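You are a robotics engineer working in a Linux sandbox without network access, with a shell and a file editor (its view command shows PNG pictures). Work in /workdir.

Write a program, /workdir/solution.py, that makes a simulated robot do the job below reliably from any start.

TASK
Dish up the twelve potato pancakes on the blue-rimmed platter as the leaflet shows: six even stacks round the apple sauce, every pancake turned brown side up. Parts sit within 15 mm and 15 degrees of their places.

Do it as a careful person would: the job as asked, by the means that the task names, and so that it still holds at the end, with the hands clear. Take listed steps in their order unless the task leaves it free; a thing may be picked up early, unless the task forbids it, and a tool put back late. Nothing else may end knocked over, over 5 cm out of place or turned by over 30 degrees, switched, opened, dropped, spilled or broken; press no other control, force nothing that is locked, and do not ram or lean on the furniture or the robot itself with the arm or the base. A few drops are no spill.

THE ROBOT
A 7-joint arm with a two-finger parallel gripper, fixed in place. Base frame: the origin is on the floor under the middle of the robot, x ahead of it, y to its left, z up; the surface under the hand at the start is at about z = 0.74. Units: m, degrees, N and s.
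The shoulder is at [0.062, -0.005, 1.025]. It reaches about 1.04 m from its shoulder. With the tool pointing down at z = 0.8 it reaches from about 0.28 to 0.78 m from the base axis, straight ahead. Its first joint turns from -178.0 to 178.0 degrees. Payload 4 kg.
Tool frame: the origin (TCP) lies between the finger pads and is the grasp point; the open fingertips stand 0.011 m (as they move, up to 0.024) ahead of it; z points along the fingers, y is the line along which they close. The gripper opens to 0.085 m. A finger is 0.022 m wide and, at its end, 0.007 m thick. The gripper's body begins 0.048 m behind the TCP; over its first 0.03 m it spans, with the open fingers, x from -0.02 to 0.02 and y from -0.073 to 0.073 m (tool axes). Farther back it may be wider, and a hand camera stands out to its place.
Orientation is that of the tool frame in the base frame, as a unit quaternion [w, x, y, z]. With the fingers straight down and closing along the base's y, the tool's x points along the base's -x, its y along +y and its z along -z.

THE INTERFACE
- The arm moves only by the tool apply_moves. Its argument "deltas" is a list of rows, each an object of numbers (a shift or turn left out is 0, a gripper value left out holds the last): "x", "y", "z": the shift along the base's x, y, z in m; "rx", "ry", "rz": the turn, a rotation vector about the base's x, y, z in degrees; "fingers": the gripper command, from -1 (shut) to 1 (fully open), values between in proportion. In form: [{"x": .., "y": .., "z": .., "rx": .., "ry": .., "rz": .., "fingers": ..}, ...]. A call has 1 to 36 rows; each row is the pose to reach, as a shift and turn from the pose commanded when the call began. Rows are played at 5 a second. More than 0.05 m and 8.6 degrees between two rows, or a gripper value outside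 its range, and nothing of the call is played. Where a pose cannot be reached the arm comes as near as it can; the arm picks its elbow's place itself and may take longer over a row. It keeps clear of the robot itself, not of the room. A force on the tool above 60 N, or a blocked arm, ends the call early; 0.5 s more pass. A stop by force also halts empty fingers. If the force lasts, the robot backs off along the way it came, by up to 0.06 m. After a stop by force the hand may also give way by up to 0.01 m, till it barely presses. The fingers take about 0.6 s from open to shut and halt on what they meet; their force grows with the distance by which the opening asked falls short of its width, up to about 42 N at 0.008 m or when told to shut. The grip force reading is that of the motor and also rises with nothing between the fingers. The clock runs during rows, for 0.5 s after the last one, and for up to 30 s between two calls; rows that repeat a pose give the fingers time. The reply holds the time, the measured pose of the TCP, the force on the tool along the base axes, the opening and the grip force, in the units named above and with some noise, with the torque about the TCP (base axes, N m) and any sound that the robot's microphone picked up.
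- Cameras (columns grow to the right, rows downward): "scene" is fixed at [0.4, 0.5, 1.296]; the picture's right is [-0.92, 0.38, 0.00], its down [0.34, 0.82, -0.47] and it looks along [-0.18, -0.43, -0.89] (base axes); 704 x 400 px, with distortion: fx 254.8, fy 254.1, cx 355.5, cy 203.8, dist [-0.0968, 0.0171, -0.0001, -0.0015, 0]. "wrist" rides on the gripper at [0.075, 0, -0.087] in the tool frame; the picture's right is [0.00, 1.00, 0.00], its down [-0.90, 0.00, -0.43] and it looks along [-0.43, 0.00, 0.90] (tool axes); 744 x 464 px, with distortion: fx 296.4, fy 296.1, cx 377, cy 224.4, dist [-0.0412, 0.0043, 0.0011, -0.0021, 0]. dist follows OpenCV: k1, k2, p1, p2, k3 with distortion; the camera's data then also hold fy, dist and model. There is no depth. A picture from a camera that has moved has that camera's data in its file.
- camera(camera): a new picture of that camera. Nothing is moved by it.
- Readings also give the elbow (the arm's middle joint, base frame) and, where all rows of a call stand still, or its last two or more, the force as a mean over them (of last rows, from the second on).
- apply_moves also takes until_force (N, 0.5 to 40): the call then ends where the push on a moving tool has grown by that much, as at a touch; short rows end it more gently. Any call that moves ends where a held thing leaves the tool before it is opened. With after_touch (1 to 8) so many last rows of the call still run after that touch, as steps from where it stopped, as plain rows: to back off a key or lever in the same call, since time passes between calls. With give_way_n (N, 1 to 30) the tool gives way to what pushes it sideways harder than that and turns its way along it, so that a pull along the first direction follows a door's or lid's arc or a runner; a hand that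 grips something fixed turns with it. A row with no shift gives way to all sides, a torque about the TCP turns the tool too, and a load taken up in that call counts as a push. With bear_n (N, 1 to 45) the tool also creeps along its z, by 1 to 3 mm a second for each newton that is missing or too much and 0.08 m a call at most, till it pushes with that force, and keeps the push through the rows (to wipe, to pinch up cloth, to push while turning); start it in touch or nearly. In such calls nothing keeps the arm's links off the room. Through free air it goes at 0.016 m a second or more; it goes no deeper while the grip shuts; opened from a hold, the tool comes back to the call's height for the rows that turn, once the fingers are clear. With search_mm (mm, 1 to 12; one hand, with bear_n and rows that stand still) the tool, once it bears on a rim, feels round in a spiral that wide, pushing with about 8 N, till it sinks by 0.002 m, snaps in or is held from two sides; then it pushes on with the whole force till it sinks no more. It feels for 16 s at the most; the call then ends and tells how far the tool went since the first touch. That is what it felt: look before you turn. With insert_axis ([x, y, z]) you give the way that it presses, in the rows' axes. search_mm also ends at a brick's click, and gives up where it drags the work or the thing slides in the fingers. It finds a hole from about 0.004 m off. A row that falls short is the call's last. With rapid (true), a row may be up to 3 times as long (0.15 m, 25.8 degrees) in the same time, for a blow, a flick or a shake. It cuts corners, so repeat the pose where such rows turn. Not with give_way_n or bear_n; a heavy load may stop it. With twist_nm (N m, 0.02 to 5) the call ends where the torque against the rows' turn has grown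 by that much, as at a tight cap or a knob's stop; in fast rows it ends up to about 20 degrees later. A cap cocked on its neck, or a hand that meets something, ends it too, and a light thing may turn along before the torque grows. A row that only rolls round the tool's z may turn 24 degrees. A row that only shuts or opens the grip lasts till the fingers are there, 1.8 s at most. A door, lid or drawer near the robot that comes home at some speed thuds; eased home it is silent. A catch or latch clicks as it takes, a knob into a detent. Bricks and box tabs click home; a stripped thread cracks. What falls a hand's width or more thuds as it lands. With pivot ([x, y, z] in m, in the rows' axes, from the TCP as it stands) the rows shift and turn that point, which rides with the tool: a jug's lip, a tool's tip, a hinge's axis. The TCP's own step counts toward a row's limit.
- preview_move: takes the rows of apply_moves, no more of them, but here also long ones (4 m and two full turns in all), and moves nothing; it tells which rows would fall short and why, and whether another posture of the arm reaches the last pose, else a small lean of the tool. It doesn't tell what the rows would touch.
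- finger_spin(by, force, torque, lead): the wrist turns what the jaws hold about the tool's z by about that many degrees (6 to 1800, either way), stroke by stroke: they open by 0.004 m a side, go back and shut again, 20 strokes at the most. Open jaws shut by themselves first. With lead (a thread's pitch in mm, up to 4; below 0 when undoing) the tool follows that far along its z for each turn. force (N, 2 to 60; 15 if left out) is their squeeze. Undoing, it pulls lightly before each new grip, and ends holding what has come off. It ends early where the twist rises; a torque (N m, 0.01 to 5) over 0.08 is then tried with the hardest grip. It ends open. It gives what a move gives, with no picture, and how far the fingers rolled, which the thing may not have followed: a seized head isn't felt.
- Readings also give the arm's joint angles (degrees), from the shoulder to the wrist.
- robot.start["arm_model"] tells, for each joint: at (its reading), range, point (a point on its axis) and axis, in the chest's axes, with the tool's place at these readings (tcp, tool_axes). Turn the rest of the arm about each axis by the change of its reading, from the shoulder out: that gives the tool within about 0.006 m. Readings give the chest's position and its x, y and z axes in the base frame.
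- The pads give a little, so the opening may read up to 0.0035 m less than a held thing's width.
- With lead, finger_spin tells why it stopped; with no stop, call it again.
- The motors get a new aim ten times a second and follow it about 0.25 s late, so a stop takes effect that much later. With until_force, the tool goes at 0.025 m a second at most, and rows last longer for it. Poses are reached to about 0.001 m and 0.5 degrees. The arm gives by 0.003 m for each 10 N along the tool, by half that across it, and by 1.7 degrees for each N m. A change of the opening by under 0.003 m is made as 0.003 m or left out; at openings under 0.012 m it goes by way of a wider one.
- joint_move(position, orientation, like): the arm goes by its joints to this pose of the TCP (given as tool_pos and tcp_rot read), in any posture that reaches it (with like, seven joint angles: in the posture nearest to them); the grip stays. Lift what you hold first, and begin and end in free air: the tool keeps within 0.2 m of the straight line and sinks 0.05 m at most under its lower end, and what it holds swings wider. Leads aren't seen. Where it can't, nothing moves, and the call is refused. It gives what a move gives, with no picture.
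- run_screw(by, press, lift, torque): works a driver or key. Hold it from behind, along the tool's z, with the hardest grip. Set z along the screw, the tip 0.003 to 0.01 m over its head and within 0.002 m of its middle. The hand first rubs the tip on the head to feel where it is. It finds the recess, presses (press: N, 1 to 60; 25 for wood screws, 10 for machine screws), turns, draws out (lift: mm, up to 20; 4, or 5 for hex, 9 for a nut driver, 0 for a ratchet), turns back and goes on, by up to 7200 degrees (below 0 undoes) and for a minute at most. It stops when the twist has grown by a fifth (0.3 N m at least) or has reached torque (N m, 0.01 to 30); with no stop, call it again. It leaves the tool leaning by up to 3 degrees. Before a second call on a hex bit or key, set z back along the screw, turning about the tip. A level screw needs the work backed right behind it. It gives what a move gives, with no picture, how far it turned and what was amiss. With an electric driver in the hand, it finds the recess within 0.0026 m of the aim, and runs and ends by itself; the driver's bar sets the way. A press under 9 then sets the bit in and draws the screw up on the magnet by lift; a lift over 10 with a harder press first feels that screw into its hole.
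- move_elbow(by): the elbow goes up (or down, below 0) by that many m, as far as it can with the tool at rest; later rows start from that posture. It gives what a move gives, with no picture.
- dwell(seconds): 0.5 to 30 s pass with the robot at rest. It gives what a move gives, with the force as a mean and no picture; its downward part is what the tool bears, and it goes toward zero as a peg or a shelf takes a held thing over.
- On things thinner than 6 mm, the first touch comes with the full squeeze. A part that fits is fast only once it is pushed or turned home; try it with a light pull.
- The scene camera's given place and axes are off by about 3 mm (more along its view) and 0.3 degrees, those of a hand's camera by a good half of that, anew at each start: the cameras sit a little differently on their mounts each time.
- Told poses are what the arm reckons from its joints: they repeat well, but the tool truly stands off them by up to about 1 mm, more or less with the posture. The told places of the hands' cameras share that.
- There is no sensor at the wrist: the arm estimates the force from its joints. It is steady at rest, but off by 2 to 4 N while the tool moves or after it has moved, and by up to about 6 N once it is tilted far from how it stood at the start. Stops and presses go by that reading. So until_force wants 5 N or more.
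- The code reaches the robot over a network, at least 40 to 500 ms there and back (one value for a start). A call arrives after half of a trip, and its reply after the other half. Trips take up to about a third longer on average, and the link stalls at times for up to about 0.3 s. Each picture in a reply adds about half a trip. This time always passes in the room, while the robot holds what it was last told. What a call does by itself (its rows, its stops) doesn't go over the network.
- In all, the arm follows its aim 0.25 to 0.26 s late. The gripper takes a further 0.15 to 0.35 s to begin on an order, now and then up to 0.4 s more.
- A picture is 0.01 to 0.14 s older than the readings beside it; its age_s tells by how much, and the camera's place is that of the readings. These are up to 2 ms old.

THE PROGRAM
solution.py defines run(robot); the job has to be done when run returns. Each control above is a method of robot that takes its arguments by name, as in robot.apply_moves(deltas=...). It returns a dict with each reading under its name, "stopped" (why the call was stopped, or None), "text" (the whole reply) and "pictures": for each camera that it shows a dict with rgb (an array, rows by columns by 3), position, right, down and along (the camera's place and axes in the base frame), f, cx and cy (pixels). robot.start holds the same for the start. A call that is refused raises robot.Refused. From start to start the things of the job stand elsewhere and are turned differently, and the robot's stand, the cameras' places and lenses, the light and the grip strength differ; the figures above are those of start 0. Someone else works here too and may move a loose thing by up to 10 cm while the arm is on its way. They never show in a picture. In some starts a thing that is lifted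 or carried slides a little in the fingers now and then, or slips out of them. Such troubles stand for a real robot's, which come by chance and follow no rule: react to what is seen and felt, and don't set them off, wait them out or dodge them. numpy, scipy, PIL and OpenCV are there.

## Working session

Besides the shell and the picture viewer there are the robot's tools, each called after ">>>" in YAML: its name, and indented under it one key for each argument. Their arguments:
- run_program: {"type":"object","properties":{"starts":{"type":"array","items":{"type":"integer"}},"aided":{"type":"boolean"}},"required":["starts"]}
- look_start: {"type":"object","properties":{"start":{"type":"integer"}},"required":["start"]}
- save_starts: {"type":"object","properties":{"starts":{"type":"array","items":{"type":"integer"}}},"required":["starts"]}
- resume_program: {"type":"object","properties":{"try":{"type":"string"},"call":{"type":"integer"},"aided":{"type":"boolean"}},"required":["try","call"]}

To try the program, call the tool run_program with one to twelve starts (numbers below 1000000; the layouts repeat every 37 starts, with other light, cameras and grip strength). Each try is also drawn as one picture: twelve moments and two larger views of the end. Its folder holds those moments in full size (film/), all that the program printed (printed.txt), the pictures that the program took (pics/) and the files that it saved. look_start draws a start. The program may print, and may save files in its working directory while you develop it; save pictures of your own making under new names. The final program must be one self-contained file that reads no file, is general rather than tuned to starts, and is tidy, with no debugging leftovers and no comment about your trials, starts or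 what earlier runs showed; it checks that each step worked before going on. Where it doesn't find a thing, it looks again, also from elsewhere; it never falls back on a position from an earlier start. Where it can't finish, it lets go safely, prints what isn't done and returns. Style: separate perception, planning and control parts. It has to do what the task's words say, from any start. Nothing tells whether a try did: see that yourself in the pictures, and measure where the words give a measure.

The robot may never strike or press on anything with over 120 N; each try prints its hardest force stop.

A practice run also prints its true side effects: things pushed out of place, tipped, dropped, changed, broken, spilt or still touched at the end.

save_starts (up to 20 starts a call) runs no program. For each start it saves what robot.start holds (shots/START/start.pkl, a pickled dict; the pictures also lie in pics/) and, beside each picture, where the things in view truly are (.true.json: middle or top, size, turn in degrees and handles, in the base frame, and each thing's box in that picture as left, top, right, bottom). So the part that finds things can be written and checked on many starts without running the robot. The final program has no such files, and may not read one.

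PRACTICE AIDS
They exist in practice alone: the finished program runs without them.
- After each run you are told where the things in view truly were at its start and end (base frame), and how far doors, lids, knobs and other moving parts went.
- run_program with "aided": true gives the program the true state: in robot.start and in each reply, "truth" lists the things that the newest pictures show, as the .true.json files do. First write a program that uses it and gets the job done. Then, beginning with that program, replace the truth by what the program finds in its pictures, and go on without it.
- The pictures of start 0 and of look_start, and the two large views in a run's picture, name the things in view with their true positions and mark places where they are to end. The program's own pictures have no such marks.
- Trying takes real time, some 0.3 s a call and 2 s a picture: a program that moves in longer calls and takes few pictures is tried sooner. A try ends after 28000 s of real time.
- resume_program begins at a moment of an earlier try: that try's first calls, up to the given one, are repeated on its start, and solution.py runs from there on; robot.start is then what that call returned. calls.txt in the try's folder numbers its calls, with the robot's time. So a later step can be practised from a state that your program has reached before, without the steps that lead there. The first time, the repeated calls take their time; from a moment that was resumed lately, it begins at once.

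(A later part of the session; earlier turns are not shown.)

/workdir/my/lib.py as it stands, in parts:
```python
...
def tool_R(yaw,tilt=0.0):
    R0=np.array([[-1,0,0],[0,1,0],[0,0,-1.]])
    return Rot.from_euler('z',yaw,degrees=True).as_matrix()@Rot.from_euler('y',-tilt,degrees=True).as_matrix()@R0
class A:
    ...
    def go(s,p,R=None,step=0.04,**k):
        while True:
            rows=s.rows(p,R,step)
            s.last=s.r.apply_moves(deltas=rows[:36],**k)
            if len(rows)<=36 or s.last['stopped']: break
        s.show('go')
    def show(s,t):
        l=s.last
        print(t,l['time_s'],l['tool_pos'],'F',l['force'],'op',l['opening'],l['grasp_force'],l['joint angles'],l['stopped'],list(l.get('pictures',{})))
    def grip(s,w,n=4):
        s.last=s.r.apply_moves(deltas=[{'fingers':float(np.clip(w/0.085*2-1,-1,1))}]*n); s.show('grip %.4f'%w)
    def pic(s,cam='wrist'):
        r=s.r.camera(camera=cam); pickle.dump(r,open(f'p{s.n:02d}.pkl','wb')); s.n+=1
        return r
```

>>> run_program:
  starts: [0]
  aided: true

```text
start 0: the program ran to its end; ended at 51 s after 41 calls; force stops 0; side effects: none; picture: runs/004_start0/film.png
truly, at the start (base frame, m): round platter middle [0.501, 0.201, 0.748], turned -47.0 degrees; apple sauce cup middle [0.714, 0.253, 0.76], turned -38.0 degrees; fried potato pancake middle [0.197, 0.349, 0.764], turned -39.0 degrees; fried potato pancake middle [0.266, 0.292, 0.764], turned 8.0 degrees; fried potato pancake middle [0.253, 0.418, 0.764], turned 55.0 degrees; fried potato pancake middle [0.323, 0.362, 0.764], turned 102.0 degrees; fried potato pancake middle [0.28, 0.546, 0.758], turned 100.0 degrees; fried potato pancake middle [0.38, 0.432, 0.764], turned -164.0 degrees; fried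 potato pancake middle [0.579, -0.01, 0.764], turned -124.0 degrees; fried potato pancake middle [0.669, -0.102, 0.764], turned 72.0 degrees; fried potato pancake middle [0.635, 0.127, 0.763], turned 56.0 degrees; fried potato pancake middle [0.706, -0.011, 0.764], turned 17.0 degrees; fried potato pancake middle [0.742, 0.159, 0.76], turned 62.0 degrees; fried potato pancake middle [0.813, -0.064, 0.746], turned -36.0 degrees; draining rack middle [0.675, 0.021, 0.749], turned -46.0 degrees
truly, at the end (base frame, m): round platter middle [0.501, 0.201, 0.748], turned -47.0 degrees; apple sauce cup middle [0.714, 0.253, 0.76], turned -38.0 degrees; fried potato pancake middle [0.197, 0.349, 0.764], turned -39.0 degrees; fried potato pancake middle [0.266, 0.292, 0.764], turned 8.0 degrees; fried potato pancake middle [0.253, 0.418, 0.764], turned 55.0 degrees; fried potato pancake middle [0.323, 0.362, 0.764], turned 102.0 degrees; fried potato pancake middle [0.28, 0.546, 0.758], turned 100.0 degrees; fried potato pancake middle [0.38, 0.432, 0.764], turned -164.0 degrees; fried potato pancake middle [0.669, -0.102, 0.764], turned 72.0 degrees; fried potato pancake middle [0.635, 0.127, 0.763], turned 56.0 degrees; fried potato pancake middle [0.706, -0.011, 0.764], turned 17.0 degrees; fried potato pancake middle [0.743, 0.159, 0.759], turned 61.0 degrees; fried potato pancake middle [0.813, -0.064, 0.746], turned -36.0 degrees; draining rack middle [0.288, 0.39, 0.749], turned -39.0 degrees; pancake platter leaflet middle [0.671, 0.543, 0.873], turned -53.0 degrees
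he tool's z of: [40.0, -360.0]
chest position: [-0.0, 0.0001, 1.0248]
chest axes: [[1.0, 0.0, 0.0], [0.0, 1.0, 0.0], [0.0, 0.0, 1.0]]
stopped in row 2: the force on the tool changed by as much as was asked; the commanded pose now lies on the row's line, as far along as the tool got
go 18.6 [0.5792, -0.0094, 0.7774] F [-0.2, 0.2, -0.4] op 0.0703 0.0 [31.3, 59.8, 60.2, 91.8, -56.7, 63.6, -135.5] None []
grip 0.0660 20.9 [0.5792, -0.0094, 0.777] F [-0.2, 0.4, -0.4] op 0.0661 0.0 [31.3, 59.9, 60.1, 91.8, -56.7, 63.6, -135.5] None []
grip 0.0630 22.7 [0.5792, -0.0094, 0.7769] F [-0.1, 0.2, -0.3] op 0.0633 0.1 [31.3, 59.9, 60.1, 91.8, -56.7, 63.6, -135.5] None []
grip 0.0600 24.4 [0.5792, -0.0094, 0.777] F [-0.4, 0.3, 0.2] op 0.0605 0.7 [31.3, 59.9, 60.1, 91.8, -56.7, 63.6, -135.5] None []
grip 0.0570 26.2 [0.5794, -0.0093, 0.7776] F [-0.5, 0.5, 1.9] op 0.057 0.9 [31.3, 59.8, 60.1, 91.8, -56.7, 63.6, -135.5] None []
grip 0.0540 28.3 [0.5793, -0.0095, 0.7782] F [-0.7, 0.2, 3.7] op 0.0539 2.3 [31.3, 59.7, 60.2, 91.9, -56.7, 63.6, -135.4] None []
go 29.9 [0.5789, -0.0094, 0.8176] F [0.5, -0.7, -1.6] op 0.0536 1.8 [32.2, 56.2, 62.4, 90.6, -53.1, 67.1, -137.5] None []
go 32.5 [0.5794, -0.0089, 0.778] F [-0.9, -1.3, 0.2] op 0.0539 1.9 [31.1, 59.4, 59.6, 91.8, -56.2, 63.2, -135.8] stopped in row 2: the held thing left the tool; the commanded pose is now the measured one []
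grip 0.0700 34.5 [0.5794, -0.0089, 0.778] F [-0.8, -1.3, -1.0] op 0.0707 0.1 [31.1, 59.4, 59.6, 91.8, -56.2, 63.2, -135.8] None []
go 35.6 [0.5794, -0.0089, 0.8384] F [0.7, -0.1, -1.3] op 0.0707 0.1 [32.4, 54.1, 63.0, 89.5, -50.8, 68.7, -139.2] None []
go 38.9 [0.5018, 0.2006, 0.85] F [-1.7, -0.3, -0.5] op 0.0707 0.1 [61.7, 51.7, 67.1, 96.4, -51.2, 68.3, -160.9] None []
go 41.2 [0.4999, 0.2007, 0.79] F [-0.1, -0.4, -0.7] op 0.0707 0.1 [59.9, 56.5, 62.3, 99.3, -56.9, 62.0, -157.8] None []
go 43.5 [0.5011, 0.201, 0.7645] F [-1.4, -1.6, 2.9] op 0.0616 1.4 [58.9, 58.7, 60.0, 99.9, -59.4, 59.3, -156.4] stopped in row 2: the force on the tool changed by as much as was asked; the commanded pose now lies on the row's line, as far along as the tool got []
go 44.9 [0.5004, 0.2016, 0.8484] F [-1.4, 0.1, 0.3] op 0.0707 0.1 [61.6, 51.0, 65.9, 96.8, -50.6, 67.0, -161.9] None []
go 47.3 [0.62, 0.3996, 0.9997] F [-1.3, 0.3, -1.8] op 0.0707 0.0 [61.6, 42.8, 56.3, 75.8, -56.8, 57.0, -132.8] None []
go 50.2 [0.3002, 0.4203, 0.9496] F [0.2, -0.7, 1.8] op 0.0707 0.0 [82.8, 51.2, 57.9, 66.0, -36.7, 101.9, -166.7] None []
```

```bash
cd /workdir; ls runs/004_start0 runs/004_start0/*/; head -c 5000 runs/004_start0/printed.txt; head -c 1500 runs/004_start0/calls.txt; ls
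```

```text
runs/004_start0:
calls.txt
film
film.png
p00.pkl
p01.pkl
p02.pkl
p03.pkl
p04.pkl
p05.pkl
p06.pkl
p07.pkl
p08.pkl
p09.pkl
p10.pkl
p11.pkl
p12.pkl
p13.pkl
p14.pkl
pics
printed.txt
solution.py

runs/004_start0/film/:
00_0s.png
01_7s.png
02_13s.png
03_19s.png
04_24s.png
05_30s.png
06_31s.png
07_36s.png
08_41s.png
09_47s.png
10_51s.png
11_51s.png

runs/004_start0/pics/:
000_scene.json
000_scene.png
000_wrist.json
000_wrist.png
002_wrist.json
002_wrist.png
006_wrist.json
006_wrist.png
009_wrist.json
009_wrist.png
011_wrist.json
011_wrist.png
013_wrist.json
013_wrist.png
016_wrist.json
016_wrist.png
021_wrist.json
021_wrist.png
028_wrist.json
028_wrist.png
031_wrist.json
031_wrist.png
032_scene.json
032_scene.png
037_wrist.json
037_wrist.png
039_wrist.json
039_wrist.png
046_wrist.json
046_wrist.png
048_wrist.json
048_wrist.png
049_scene.json
049_scene.png
['Refused', 'start']
go 1.3 [0.55, 0.0509, 0.999] F [-0.4, -0.5, 0.3] op 0.0851 0.0 [25.8, 28.9, 32.3, 80.4, -15.3, 75.1, -172.9] None []
time_s: 1.3
tool_pos: [0.55, 0.0509, 0.999]
tcp_rot: [-0.001, 0.001, 1.0, -0.003]
force: [-0.4, -0.5, 0.3]
torque: [0.08, -0.03, 0.2]
opening: 0.0851
grasp_force: 0.0
joint angles: [25.8, 28.9, 32.3, 80.4, -15.3, 75.1, -172.9]
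elbow: [0.249, 0.0839, 1.3911]
joints allow a turn about the tool's z of: [40.0, -360.0]
chest position: [-0.0, 0.0001, 1.0248]
chest axes: [[1.0, 0.0, 0.0], [0.0, 1.0, 0.0], [0.0, 0.0, 1.0]]
dict_keys(['stopped', 'text', 'time_s', 'tool_pos', 'tcp_rot', 'force', 'torque', 'opening', 'grasp_force', 'joint angles', 'elbow', "joints allow a turn about the tool's z of", 'chest position', 'chest axes', 'truth', 'pictures'])
taken
dict_keys(['stopped', 'text', 'taken', 'truth', 'pictures'])
{'stopped': None, 'text': 'would fall short: row 1 (row 1: joint 7 at its end (1 is at the shoulder); short by 0.089 m and 0.0 degrees; no clear posture reaches the last pose from here; it does with the tool turned by [21.0, -21.0, 0.0] degrees about the base axes)', 'would fall short': 'row 1 (row 1: joint 7 at its end (1 is at the shoulder); short by 0.089 m and 0.0 degrees; no clear posture reaches the last pose from here; it does with the tool turned by [21.0, -21.0, 0.0] degrees about the base axes)', 'truth': [{'name': 'round platter', 'centre': [0.501, 0.201, 0.748], 'size': [0.27, 0.27, 0.016], 'yaw': -47.0, 'tilt': 0, 'foot_top_z': [0.74, 0.755]}, {'name': 'apple sauce cup', 'centre': [0.714, 0.253, 0.76], 'size': [0.054, 0.054, 0.04], 'yaw': -38.0, 'tilt': 0, 'foot_top_z': [0.74, 0.78]}, {'name': 'fried potato pancake', 'centre': [0.197, 0.349, 0.764], 'size': [0.058, 0.058, 0.012], 'yaw': -39.0, 'tilt': 0, 'foot_top_z': [0.758, 0.77]}, {'name': 'fried potato pancake', 'centre': [0.266, 0.292, 0.764], 'size': [0.058, 0.058, 0.012], 'yaw': 8.0, 'tilt': 180, 'foot_top_z': [0.758, 0.77]}, {'name': 'fried potato pancake', 'centre': [0.253, 0.418, 0.764], 'size': [0.058, 0.058, 0.012], 'yaw': 55.0, 'tilt': 180, 'foot_top_z': [0.758, 0.77]}, {'name': 'fried potato pancake', 'centre': [0.323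, 0.362, 0.764], 'size': [0.058, 0.058, 0.012], 'yaw': 102.0, 'tilt': 0, 'foot_top_z': [0.758, 0.77]}, {'name': 'fried potato pancake', 'centre': [0.28, 0.546, 0.758], 'size': [0.058, 0.058, 0.012], 'yaw': 100.0, 'tilt': 30, 'foot_top_z': [0.732, 0.783]}, {'name': 'fried potato pancake', 'centre': [0.38, 0.432, 0.764], 'size': [0.058, 0.058, 0.012], 'yaw': -164.0, 'tilt': 180, 'foot_top_z': [0.758, 0.77]}, {'name': 'fried potato pancake', 'centre': [0.579, -0.01, 0.764], 'size': [0.058, 0.058, 0.012], 'yaw': -124.0, 'tilt': 180, 'foot_top_z': [0.758, 0.77]}, {'name': 'fried potato pancake', 'centre': [0.669, -0.102, 0.764], 'size': [0.058, 0.058, 0.012], 'yaw': 72.0, 'tilt': 0, 'foot_top_z': [0.758, 0.77]}, {'name': 'fried potato pancake', 'centre': [0.635, 0.127, 0.763], 'size': [0.058, 0.058, 0.012], 'yaw': 56.0, 'tilt': 4, 'foot_top_z': [0.755, 0.772]}, {'name': 'fried potato pancake', 'centre': [0.706, -0.011, 0.764], 'size': [0.058, 0.058, 0.012], 'yaw': 17.0, 'tilt': 180, 'foot_top_z': [0.758, 0.77]}, {'name': 'fried potato pancake', 'centre': [0.742, 0.159, 0.76], 'size': [0.058, 0.058, 0.012], 'yaw': 62.0, 'tilt': 36, 'foot_top_z': [0.734, 0.785]}, {'name': 'fried potato pancake', 'centre': [0.813, -0.064, 0.746], 'size': [0.058, 0.058, 0.012], 'yaw': -36.0, 'tilt': 0, 'foot_top_z': [0.74, 0.752]}, {'name': 'draining rack', 'centre': [0.675, 0.021, 0.749], 'size': [0.184, 0.274, 0.018], 'yaw': -46.0, 'tilt': 0, 'foot_top_z': [0.74, 0.758]}], 'pictures': {}}
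{'stopped': None, 'text': 'would fall short: row 1, 2 (row 1: joint 6, 7 at its end (1 is at the shoulder); short by 0.001 m and 47.0 degrees; another posture of the arm reaches the last pose)', 'would fall short': 'row 1, 2 (row 1: joint 6, 7 at its end (1 is at the shoulder); short by 0.001 m and 47.0 degrees; another posture of the arm reaches the last pose)', 'truth': [{'name': 'round platter', 'centre': [0.501, 0.201, 0.748], 'size': [0.27, 0.27, 0.016], 'yaw': -47.0, 'tilt': 0, 'foot_top_z': [0.74, 0.755]}, {'name': 'apple sauce cup', 'centre': [0.714, 0.253, 0.76], 'size': [0.054, 0.054, 0.04], 'yaw': -38.0, 'tilt': 0, 'foot_top_z': [0.74, 0.78]}, {'name': 'fried potato pancake', 'centre': [0.197, 0.349, 0.764], 'size': [0.058, 0.058, 0.012], 'yaw': -39.0, 'tilt': 0, 'foot_top_z': [0.758, 0.77]}, {'name': 'fried potato pancake', 'centre': [0.266, 0.292, 0.764], 'size': [0.058, 0.058, 0.012], 'yaw': 8.0, 'tilt': 180, 'foot_top_z': [0.758, 0.77]}, {'name': 'fried potato pancake', 'centre': [0.253, 0.418, 0.764], 'size': [0.058, 0.058, 0.012], 'yaw': 55.0, 'tilt': 180, 'foot_top_z': [0.758, 0.77]}, {'name': 'fried potato pancake', 'centre': [0.323, 0.362, 0.764], 'size': [0.058, 0.058, 0.012], 'yaw': 102.0, 'tilt': 0, 'foot_top_z': [0.758, 0.77]}, {'name': 'fried potato pancake', 'centre': [0.28, 0.546, 0.758], 's1 1.3 s apply_moves
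2 1.6 s camera
3 2.0 s preview_move
4 2.2 s preview_move
5 4.2 s apply_moves
6 4.4 s camera
7 6.9 s apply_moves
8 7.2 s camera
9 9.5 s apply_moves
10 9.8 s camera
11 11.5 s apply_moves
12 11.7 s camera
13 13.1 s apply_moves
14 13.3 s camera
15 15.4 s apply_moves
16 17.6 s apply_moves
17 18.6 s apply_moves
18 18.8 s camera
19 20.9 s apply_moves
20 22.7 s apply_moves
21 24.4 s apply_moves
22 26.2 s apply_moves
23 28.3 s apply_moves
24 28.6 s camera
25 29.9 s apply_moves
26 30.1 s camera
27 30.5 s camera
28 32.5 s apply_moves
29 34.5 s apply_moves
30 35.6 s apply_moves
31 35.9 s camera
32 38.9 s apply_moves
33 39.2 s camera
34 41.2 s apply_moves
35 43.5 s apply_moves
36 44.9 s apply_moves
37 47.3 s apply_moves
38 47.5 s camera
39 50.2 s apply_moves
40 50.5 s camera
41 50.9 s camera
my
pics
runs
shots
solution.py
start0
```

View /workdir/runs/004_start0/film.png

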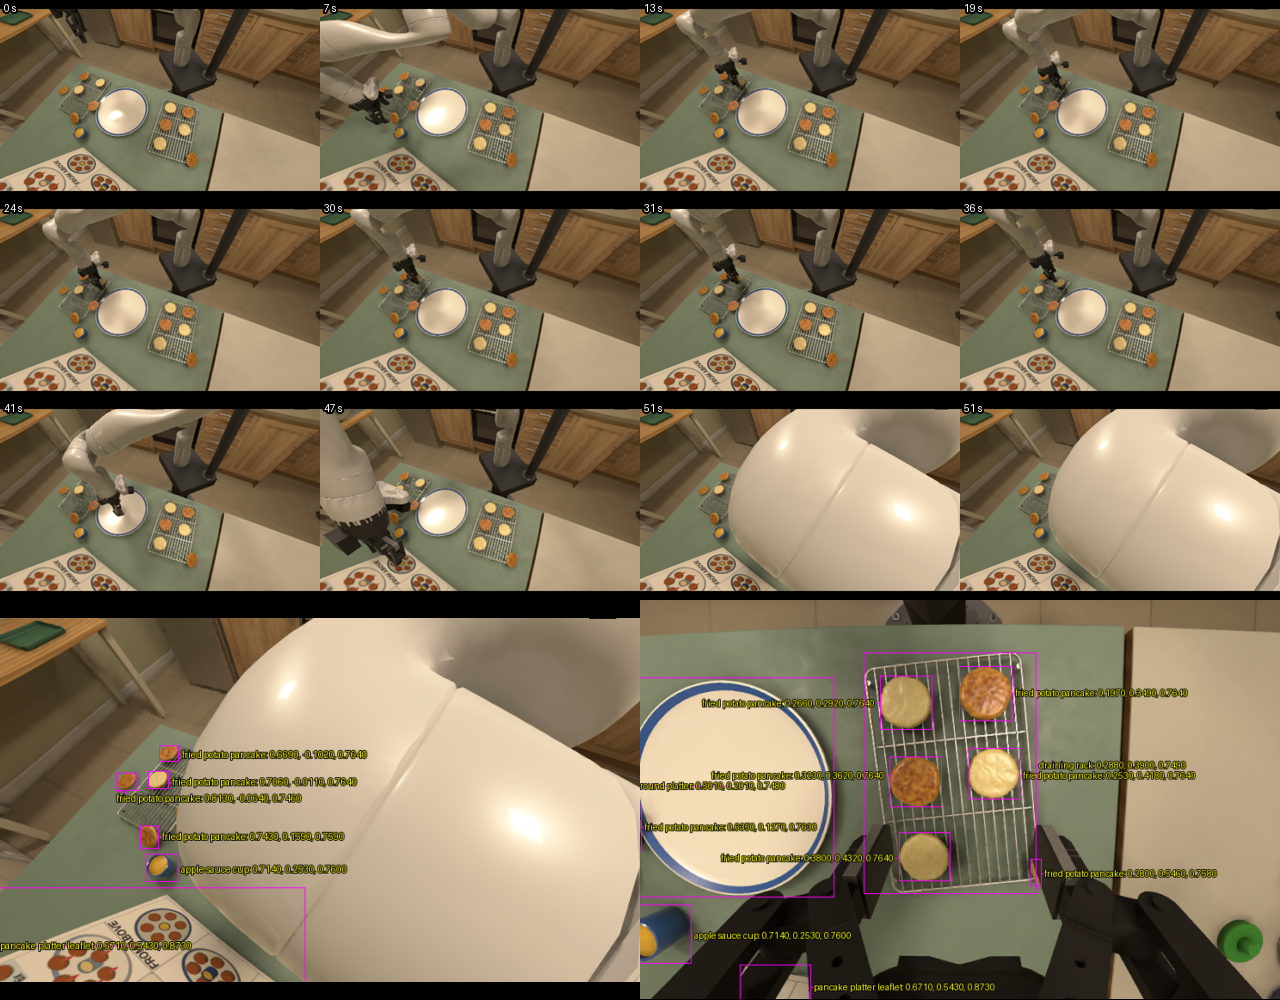

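```bash
cd /workdir; grep -v "^{" runs/004_start0/printed.txt | sed -n 18,40p | cut -c1-260; cat > my/mont.py <<'E'
import sys,pickle,cv2,numpy as np
out=sys.argv[1]; cols=int(sys.argv[2]); sc=float(sys.argv[3]); ims=[]
for f in sys.argv[4:]:
    if f.endswith('.pkl'):
        r=pickle.load(open(f,'rb')); im=list(r['pictures'].values())[0]['rgb'][:,:,::-1]
    else: im=cv2.imread(f)
    im=cv2.resize(im,(int(744*sc),int(464*sc)),interpolation=cv2.INTER_AREA if sc<1 else cv2.INTER_CUBIC)
    cv2.putText(im,f.split('/')[-1],(5,18),0,0.55,(0,255,255),1); ims.append(im)
while len(ims)%cols: ims.append(ims[0]*0)
cv2.imwrite(out,np.vstack([np.hstack(ims[i:i+cols]) for i in range(0,len(ims),cols)]))
E
python3 my/mont.py my/m.png 3 0.9 runs/004_start0/p0[1-9].pkl runs/004_start0/p1[0-2].pkl
```

```text
go 4.2 [0.4999, 0.1993, 0.9508] F [-0.1, 0.6, 1.4] op 0.0851 0.1 [41.3, 52.8, 53.7, 61.5, -38.4, 107.6, -175.4] None []
go 6.9 [0.7197, 0.1697, 0.8498] F [-0.4, 0.1, -1.1] op 0.0851 0.0 [30.0, 69.1, 61.5, 40.2, -55.5, 89.3, -175.3] None []
go 9.5 [0.6692, -0.1015, 0.8504] F [0.2, 0.2, 1.1] op 0.0851 0.0 [14.8, 62.1, 62.0, 63.8, -52.6, 80.5, -141.4] None []
go 11.5 [0.5787, -0.0109, 0.8501] F [0.2, -1.1, 0.9] op 0.0851 0.1 [33.4, 54.0, 65.7, 89.5, -51.4, 70.6, -139.0] None []
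go 13.1 [0.5797, -0.01, 0.7992] F [-0.2, -0.4, -0.1] op 0.0851 0.0 [31.8, 58.2, 61.9, 91.0, -55.0, 66.0, -136.5] None []
grip 0.0700 15.4 [0.5796, -0.0098, 0.7995] F [-0.3, -0.1, 0.0] op 0.07 0.0 [31.9, 58.1, 61.9, 91.0, -55.0, 65.9, -136.5] None []
go 17.6 [0.5792, -0.0094, 0.7743] F [-1.2, 0.6, 0.8] op 0.0703 0.1 [31.2, 60.1, 60.0, 91.8, -57.0, 63.4, -135.3] stopped in row 2: the force on the tool changed by as much as was asked; the commanded pose now lies on the row's line, as far along as the tool go
time_s: 17.6
tool_pos: [0.5792, -0.0094, 0.7743]
tcp_rot: [-0.002, -0.003, 1.0, 0.0]
force: [-1.2, 0.6, 0.8]
torque: [-0.16, -0.02, 0.09]
opening: 0.0703
grasp_force: 0.1
joint angles: [31.2, 60.1, 60.0, 91.8, -57.0, 63.4, -135.3]
elbow: [0.3792, 0.1829, 1.2299]
joints allow a turn about the tool's z of: [40.0, -360.0]
chest position: [-0.0, 0.0001, 1.0248]
chest axes: [[1.0, 0.0, 0.0], [0.0, 1.0, 0.0], [0.0, 0.0, 1.0]]
stopped in row 2: the force on the tool changed by as much as was asked; the commanded pose now lies on the row's line, as far along as the tool got
go 18.6 [0.5792, -0.0094, 0.7774] F [-0.2, 0.2, -0.4] op 0.0703 0.0 [31.3, 59.8, 60.2, 91.8, -56.7, 63.6, -135.5] None []
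grip 0.0660 20.9 [0.5792, -0.0094, 0.777] F [-0.2, 0.4, -0.4] op 0.0661 0.0 [31.3, 59.9, 60.1, 91.8, -56.7, 63.6, -135.5] None []
grip 0.0630 22.7 [0.5792, -0.0094, 0.7769] F [-0.1, 0.2, -0.3] op 0.0633 0.1 [31.3, 59.9, 60.1, 91.8, -56.7, 63.6, -135.5] None []
```

View /workdir/my/m.png

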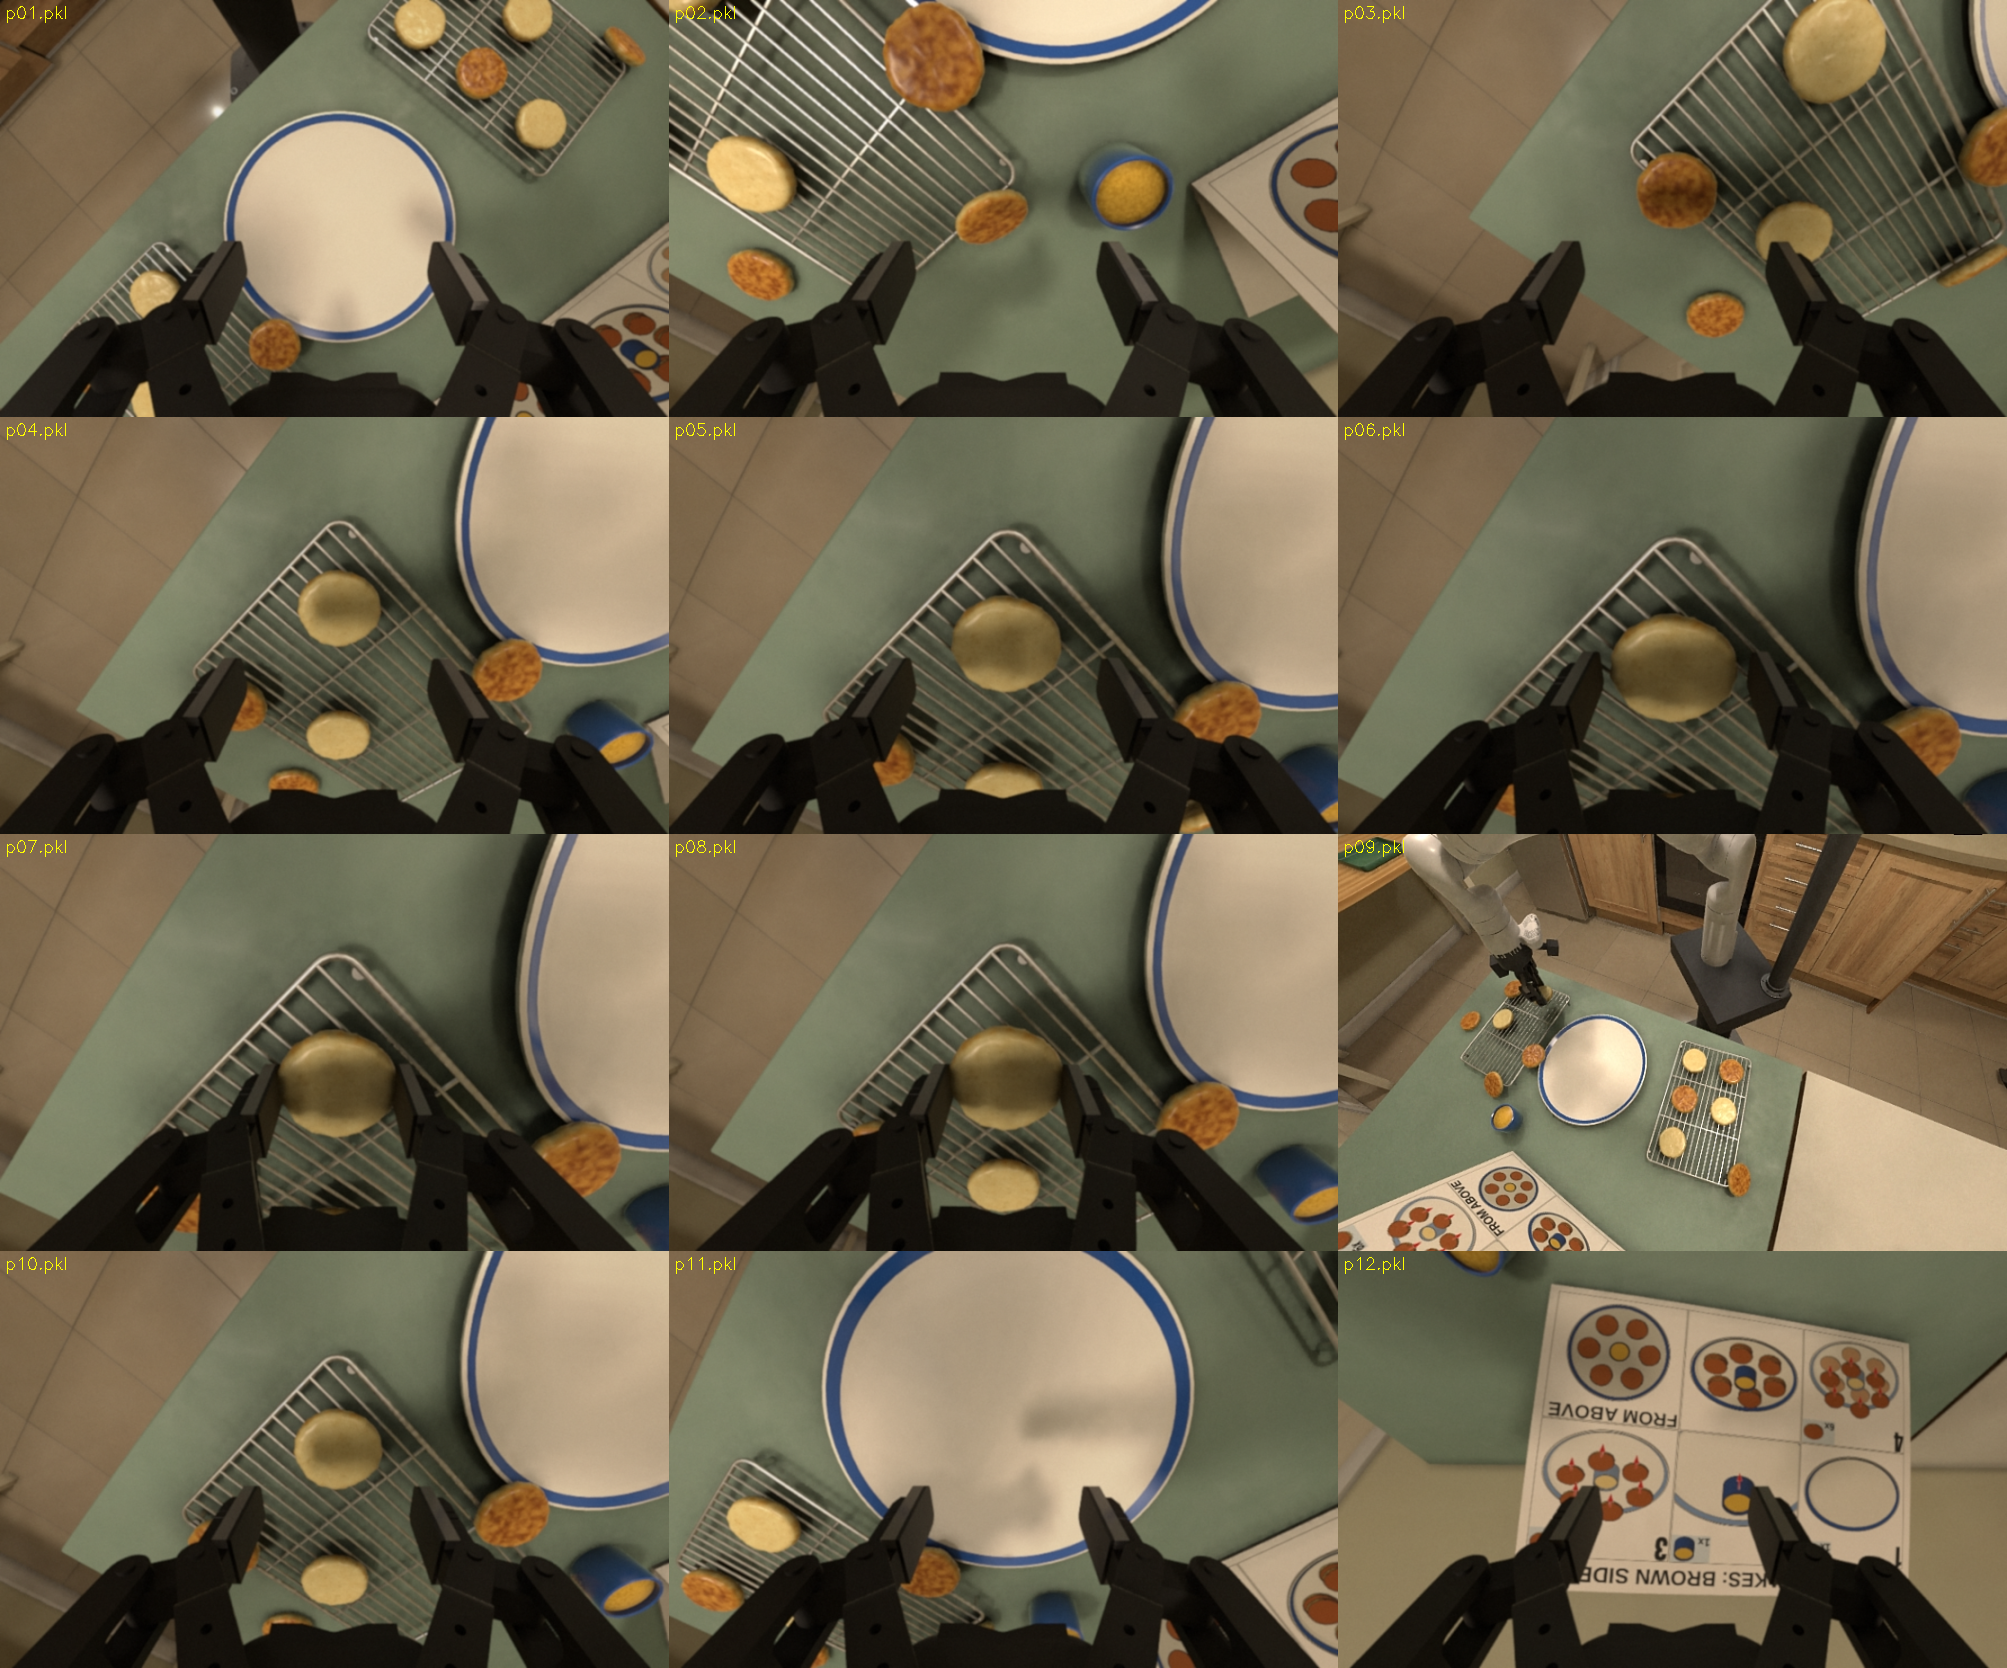

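```bash
cd /workdir; cat my/lib.py > solution.py; cat >> solution.py <<'E'
def run(robot):
    a=A(robot)
    sc=robot.start['pictures']['scene']
    C,al,ri,dn=[np.array(sc[k]) for k in ('position','along','right','down')]
    # side-on views of the hand
    z=ri.copy(); 
    for name,y in (('side',al),('front',dn),('side2',-al)):
        for zz in (z,):
            R=np.c_[np.cross(y,zz),y,zz]
            p=C+0.30*al+0.14*zz
            print(name,p)
            try:
                a.last=robot.joint_move(position=list(map(float,p)),orientation=list(map(float,np.roll(Rot.from_matrix(R).as_quat(),1)))); a.show('jm')
                r=robot.camera(camera='scene'); r['pose']=(a.p,a.R); pickle.dump(r,open(f'{name}.pkl','wb'))
            except robot.Refused as e: print('refused',e)
    R=tool_R(45)
    a.last=robot.joint_move(position=[0.38,0.432,0.95],orientation=list(map(float,np.roll(Rot.from_matrix(R).as_quat(),1))),like=[49,20,0,90,0,70,95]); a.show('jm')
    a.grip(0.072)
    a.go([0.38,0.432,0.80],R)
    a.go([0.38,0.432,0.779],R)
    for w in (0.062,0.058,0.055,0.052,0.049,0.046,0.043):
        a.grip(w,5)
    a.pic()
    a.grip(0.072)
    a.pic()
    a.go([0.38,0.432,0.85],R); a.pic()
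    a.go([0.714,0.253,0.85],tool_R(20)); a.pic()
    a.go([0.714,0.253,0.777],tool_R(20)); a.pic()
    for w in (0.062,0.058,0.055,0.052):
        a.grip(w,5)
    a.pic()
    a.go(a.p+[0,0,0.04]); a.pic()
    a.go([0.501,0.201,0.817]); a.pic()
    a.go([0.501,0.201,0.77],until_force=5); a.pic()
    a.grip(0.072)
    a.go([0.501,0.201,0.87]); a.pic()
E
```

```text
(no output)
```

>>> run_program:
  starts: [0]

```text
start 0: the program ran to its end; ended at 71 s after 40 calls; force stops 0; side effects: none; picture: runs/005_start0/film.png
truly, at the start (base frame, m): round platter middle [0.501, 0.201, 0.748], turned -47.0 degrees; apple sauce cup middle [0.714, 0.253, 0.76], turned -38.0 degrees; fried potato pancake middle [0.197, 0.349, 0.764], turned -39.0 degrees; fried potato pancake middle [0.266, 0.292, 0.764], turned 8.0 degrees; fried potato pancake middle [0.253, 0.418, 0.764], turned 55.0 degrees; fried potato pancake middle [0.323, 0.362, 0.764], turned 102.0 degrees; fried potato pancake middle [0.28, 0.546, 0.758], turned 100.0 degrees; fried potato pancake middle [0.38, 0.432, 0.764], turned -164.0 degrees; fried potato pancake middle [0.579, -0.01, 0.764], turned -124.0 degrees; fried potato pancake middle [0.669, -0.102, 0.764], turned 72.0 degrees; fried potato pancake middle [0.635, 0.127, 0.763], turned 56.0 degrees; fried potato pancake middle [0.706, -0.011, 0.764], turned 17.0 degrees; fried potato pancake middle [0.742, 0.159, 0.76], turned 62.0 degrees; fried potato pancake middle [0.813, -0.064, 0.746], turned -36.0 degrees; draining rack middle [0.675, 0.021, 0.749], turned -46.0 degrees
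truly, at the end (base frame, m): round platter middle [0.501, 0.201, 0.748], turned -47.0 degrees; apple sauce cup middle [0.501, 0.201, 0.766], turned -38.0 degrees; fried potato pancake middle [0.197, 0.349, 0.764], turned -39.0 degrees; fried potato pancake middle [0.266, 0.292, 0.764], turned 8.0 degrees; fried potato pancake middle [0.253, 0.418, 0.764], turned 55.0 degrees; fried potato pancake middle [0.323, 0.362, 0.764], turned 102.0 degrees; fried potato pancake middle [0.28, 0.546, 0.758], turned 100.0 degrees; fried potato pancake middle [0.379, 0.431, 0.764], turned -164.0 degrees; fried potato pancake middle [0.579, -0.01, 0.764], turned -124.0 degrees; fried potato pancake middle [0.669, -0.102, 0.764], turned 72.0 degrees; fried potato pancake middle [0.635, 0.127, 0.763], turned 56.0 degrees; fried potato pancake middle [0.706, -0.011, 0.764], turned 17.0 degrees; fried potato pancake middle [0.742, 0.159, 0.76], turned 62.0 degrees; fried potato pancake middle [0.813, -0.064, 0.746], turned -36.0 degrees; draining rack middle [0.675, 0.021, 0.749], turned -46.0 degrees; draining rack middle [0.288, 0.39, 0.749], turned -39.0 degrees
18, 0.7798] F [-1.2, -0.8, 0.4] op 0.0581 0.0 [31.0, 55.8, -41.4, 85.1, 41.5, 55.3, 140.8] None []
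grip 0.0550 33.2 [0.3798, 0.4317, 0.7803] F [-1.1, -0.8, 1.3] op 0.0556 1.1 [31.0, 55.7, -41.4, 85.1, 41.5, 55.4, 140.8] None []
grip 0.0520 35.4 [0.3799, 0.4317, 0.7805] F [-1.2, -1.3, 3.1] op 0.0525 3.1 [31.0, 55.7, -41.4, 85.1, 41.5, 55.4, 140.8] None []
grip 0.0490 37.4 [0.3795, 0.4312, 0.7808] F [-1.0, -0.7, 3.7] op 0.05 5.6 [31.0, 55.6, -41.4, 85.2, 41.5, 55.3, 140.7] None []
grip 0.0460 39.5 [0.3795, 0.4316, 0.7809] F [-0.9, -0.8, 3.4] op 0.0483 8.6 [31.0, 55.6, -41.4, 85.2, 41.5, 55.3, 140.7] None []
grip 0.0430 41.7 [0.3796, 0.4317, 0.7813] F [-1.1, -1.1, 4.8] op 0.0458 11.4 [31.0, 55.5, -41.4, 85.3, 41.5, 55.3, 140.7] None []
grip 0.0720 44.5 [0.3795, 0.4314, 0.7813] F [-0.4, -0.5, 0.0] op 0.0724 0.0 [30.9, 55.5, -41.4, 85.3, 41.5, 55.3, 140.7] None []
go 46.2 [0.3798, 0.4317, 0.8485] F [1.1, 0.1, -0.5] op 0.0724 0.0 [29.5, 50.3, -45.0, 82.2, 37.6, 63.0, 143.6] None []
go 49.6 [0.7143, 0.2531, 0.8499] F [-0.5, 0.6, -0.2] op 0.0724 0.1 [14.3, 70.7, -37.9, 26.8, 35.6, 87.7, 169.8] None []
go 51.3 [0.7143, 0.2529, 0.7771] F [-0.8, -0.1, -0.6] op 0.0724 0.1 [13.0, 74.2, -36.7, 32.9, 36.2, 79.0, 167.8] None []
grip 0.0620 53.9 [0.7141, 0.253, 0.7766] F [-0.9, -0.1, -0.5] op 0.0623 0.1 [12.9, 74.2, -36.8, 33.1, 36.2, 78.9, 167.7] None []
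grip 0.0580 56.0 [0.7141, 0.253, 0.7766] F [-0.6, -0.1, -0.3] op 0.0584 0.1 [12.9, 74.2, -36.8, 33.1, 36.2, 78.9, 167.8] None []
grip 0.0550 57.8 [0.7141, 0.253, 0.7766] F [-0.7, -0.2, -0.2] op 0.0553 0.1 [12.9, 74.2, -36.8, 33.1, 36.2, 78.9, 167.8] None []
grip 0.0520 59.6 [0.7142, 0.2529, 0.7768] F [-0.7, 0.0, 0.2] op 0.0536 19.5 [12.9, 74.2, -36.7, 33.1, 36.2, 78.9, 167.7] None []
go 61.2 [0.7141, 0.2531, 0.8164] F [-0.6, -0.2, -1.7] op 0.0536 20.0 [13.5, 71.9, -37.0, 30.4, 35.4, 83.3, 168.8] None []
go 63.7 [0.501, 0.2008, 0.8182] F [1.3, -0.7, -1.3] op 0.0536 19.5 [0.0, 46.3, -40.6, 95.8, 37.2, 51.9, 144.5] None []
go 66.6 [0.501, 0.2014, 0.7828] F [-1.2, -0.8, 0.2] op 0.0536 20.8 [1.4, 49.6, -38.2, 97.0, 39.9, 47.8, 142.4] stopped in row 2: the force on the tool changed by as much as was asked; the commanded pose now lies on the row's line, as far along as the tool got []
grip 0.0720 69.1 [0.501, 0.2014, 0.7828] F [-1.2, -0.9, 0.1] op 0.0721 0.1 [1.4, 49.6, -38.2, 97.0, 39.9, 47.9, 142.4] None []
go 70.6 [0.5013, 0.2009, 0.8702] F [-0.6, -0.8, -0.3] op 0.0721 0.0 [-1.9, 42.3, -44.2, 92.7, 33.6, 58.9, 147.5] None []
```

```bash
cd /workdir; head -12 runs/005_start0/printed.txt | cut -c1-220; cat > my/geo.py <<'E'
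import pickle,cv2,numpy as np,os
def proj(c,P):
    Rm=np.array([c['right'],c['down'],c['along']]); q=(P-c['position'])@Rm.T
    K=np.array([[c['f'],0,c['cx']],[0,c['fy'],c['cy']],[0,0,1]])
    return cv2.projectPoints(q.reshape(-1,1,3),np.zeros(3),np.zeros(3),K,np.array(c['dist'],float))[0].reshape(-1,2)
out=[]
for n,ax in (('side',0),('front',1),('side2',0)):
    f=f'runs/005_start0/{n}.pkl'
    if not os.path.exists(f): continue
    r=pickle.load(open(f,'rb')); c=r['pictures']['scene']; p,R=r['pose']
    zs=np.linspace(-0.33,0.04,1110); xs=np.linspace(0.13,-0.13,780)
    Z,X=np.meshgrid(zs,xs); P=p+Z.reshape(-1,1)*R[:,2]+X.reshape(-1,1)*R[:,ax]
    uv=proj(c,P).reshape(*Z.shape,2).astype(np.float32)
    im=cv2.remap(c['rgb'][:,:,::-1],uv[...,0],uv[...,1],cv2.INTER_CUBIC)
    im=(255*(im/255.)**0.6).astype(np.uint8).copy()
    for z in np.arange(-0.3,0.04,0.05):
        u=int((z+0.33)*3000); cv2.line(im,(u,0),(u,780),(0,255,255),1); cv2.putText(im,'%.2f'%z,(u,15),0,0.5,(0,0,255),1)
    for x in np.arange(-0.1,0.11,0.05):
        v=int((0.13-x)*3000); cv2.line(im,(0,v),(1110,v),(0,255,255),1); cv2.putText(im,'%.2f'%x,(0,v),0,0.5,(0,0,255),1)
    out.append(cv2.resize(im,None,fx=0.8,fy=0.8))
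while len(out)<4: out.append(out[0]*0)
cv2.imwrite('my/m.png',np.vstack([np.hstack(out[:2]),np.hstack(out[2:])]))
E
python3 my/geo.py
```

```text
side [0.217396 0.424266 1.03044 ]
jm 8.6 [0.2171, 0.425, 1.0306] F [-3.1, -0.5, 2.6] op 0.0851 0.0 [2.5, 76.7, -69.5, 85.6, -20.6, 75.1, -8.2] None []
front [0.217396 0.424266 1.03044 ]
jm 14.8 [0.2171, 0.4242, 1.0305] F [-3.5, 0.3, 2.7] op 0.0851 0.0 [4.4, 72.4, -62.2, 85.5, -27.2, 78.2, 87.5] None []
side2 [0.217396 0.424266 1.03044 ]
jm 19.7 [0.2174, 0.4244, 1.0303] F [-2.8, -0.7, 3.3] op 0.0851 0.0 [0.7, 88.0, -85.9, 85.2, -3.6, 72.0, 156.3] None []
jm 23.0 [0.3801, 0.4317, 0.9501] F [-0.3, -1.6, -0.4] op 0.0851 0.0 [28.8, 43.8, -48.5, 74.0, 32.3, 76.0, 148.3] None []
grip 0.0720 25.0 [0.38, 0.4319, 0.9501] F [-0.2, -1.5, -0.5] op 0.0721 0.1 [28.8, 43.8, -48.6, 74.0, 32.3, 76.0, 148.2] None []
go 26.6 [0.3801, 0.4327, 0.7994] F [-0.8, -0.3, 1.0] op 0.0724 0.0 [30.7, 54.2, -42.4, 84.2, 40.3, 57.7, 141.7] None []
go 27.5 [0.3802, 0.4319, 0.7796] F [-1.0, -1.3, 1.0] op 0.0724 0.1 [31.0, 55.8, -41.3, 85.1, 41.6, 55.3, 140.8] None []
grip 0.0620 29.5 [0.3801, 0.4318, 0.7798] F [-1.2, -0.8, 0.5] op 0.0619 0.0 [31.0, 55.8, -41.4, 85.1, 41.5, 55.3, 140.8] None []
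grip 0.0580 31.4 [0.3801, 0.4318, 0.7798] F [-1.2, -0.8, 0.4] op 0.0581 0.0 [31.0, 55.8, -41.4, 85.1, 41.5, 55.3, 140.8] None []
```

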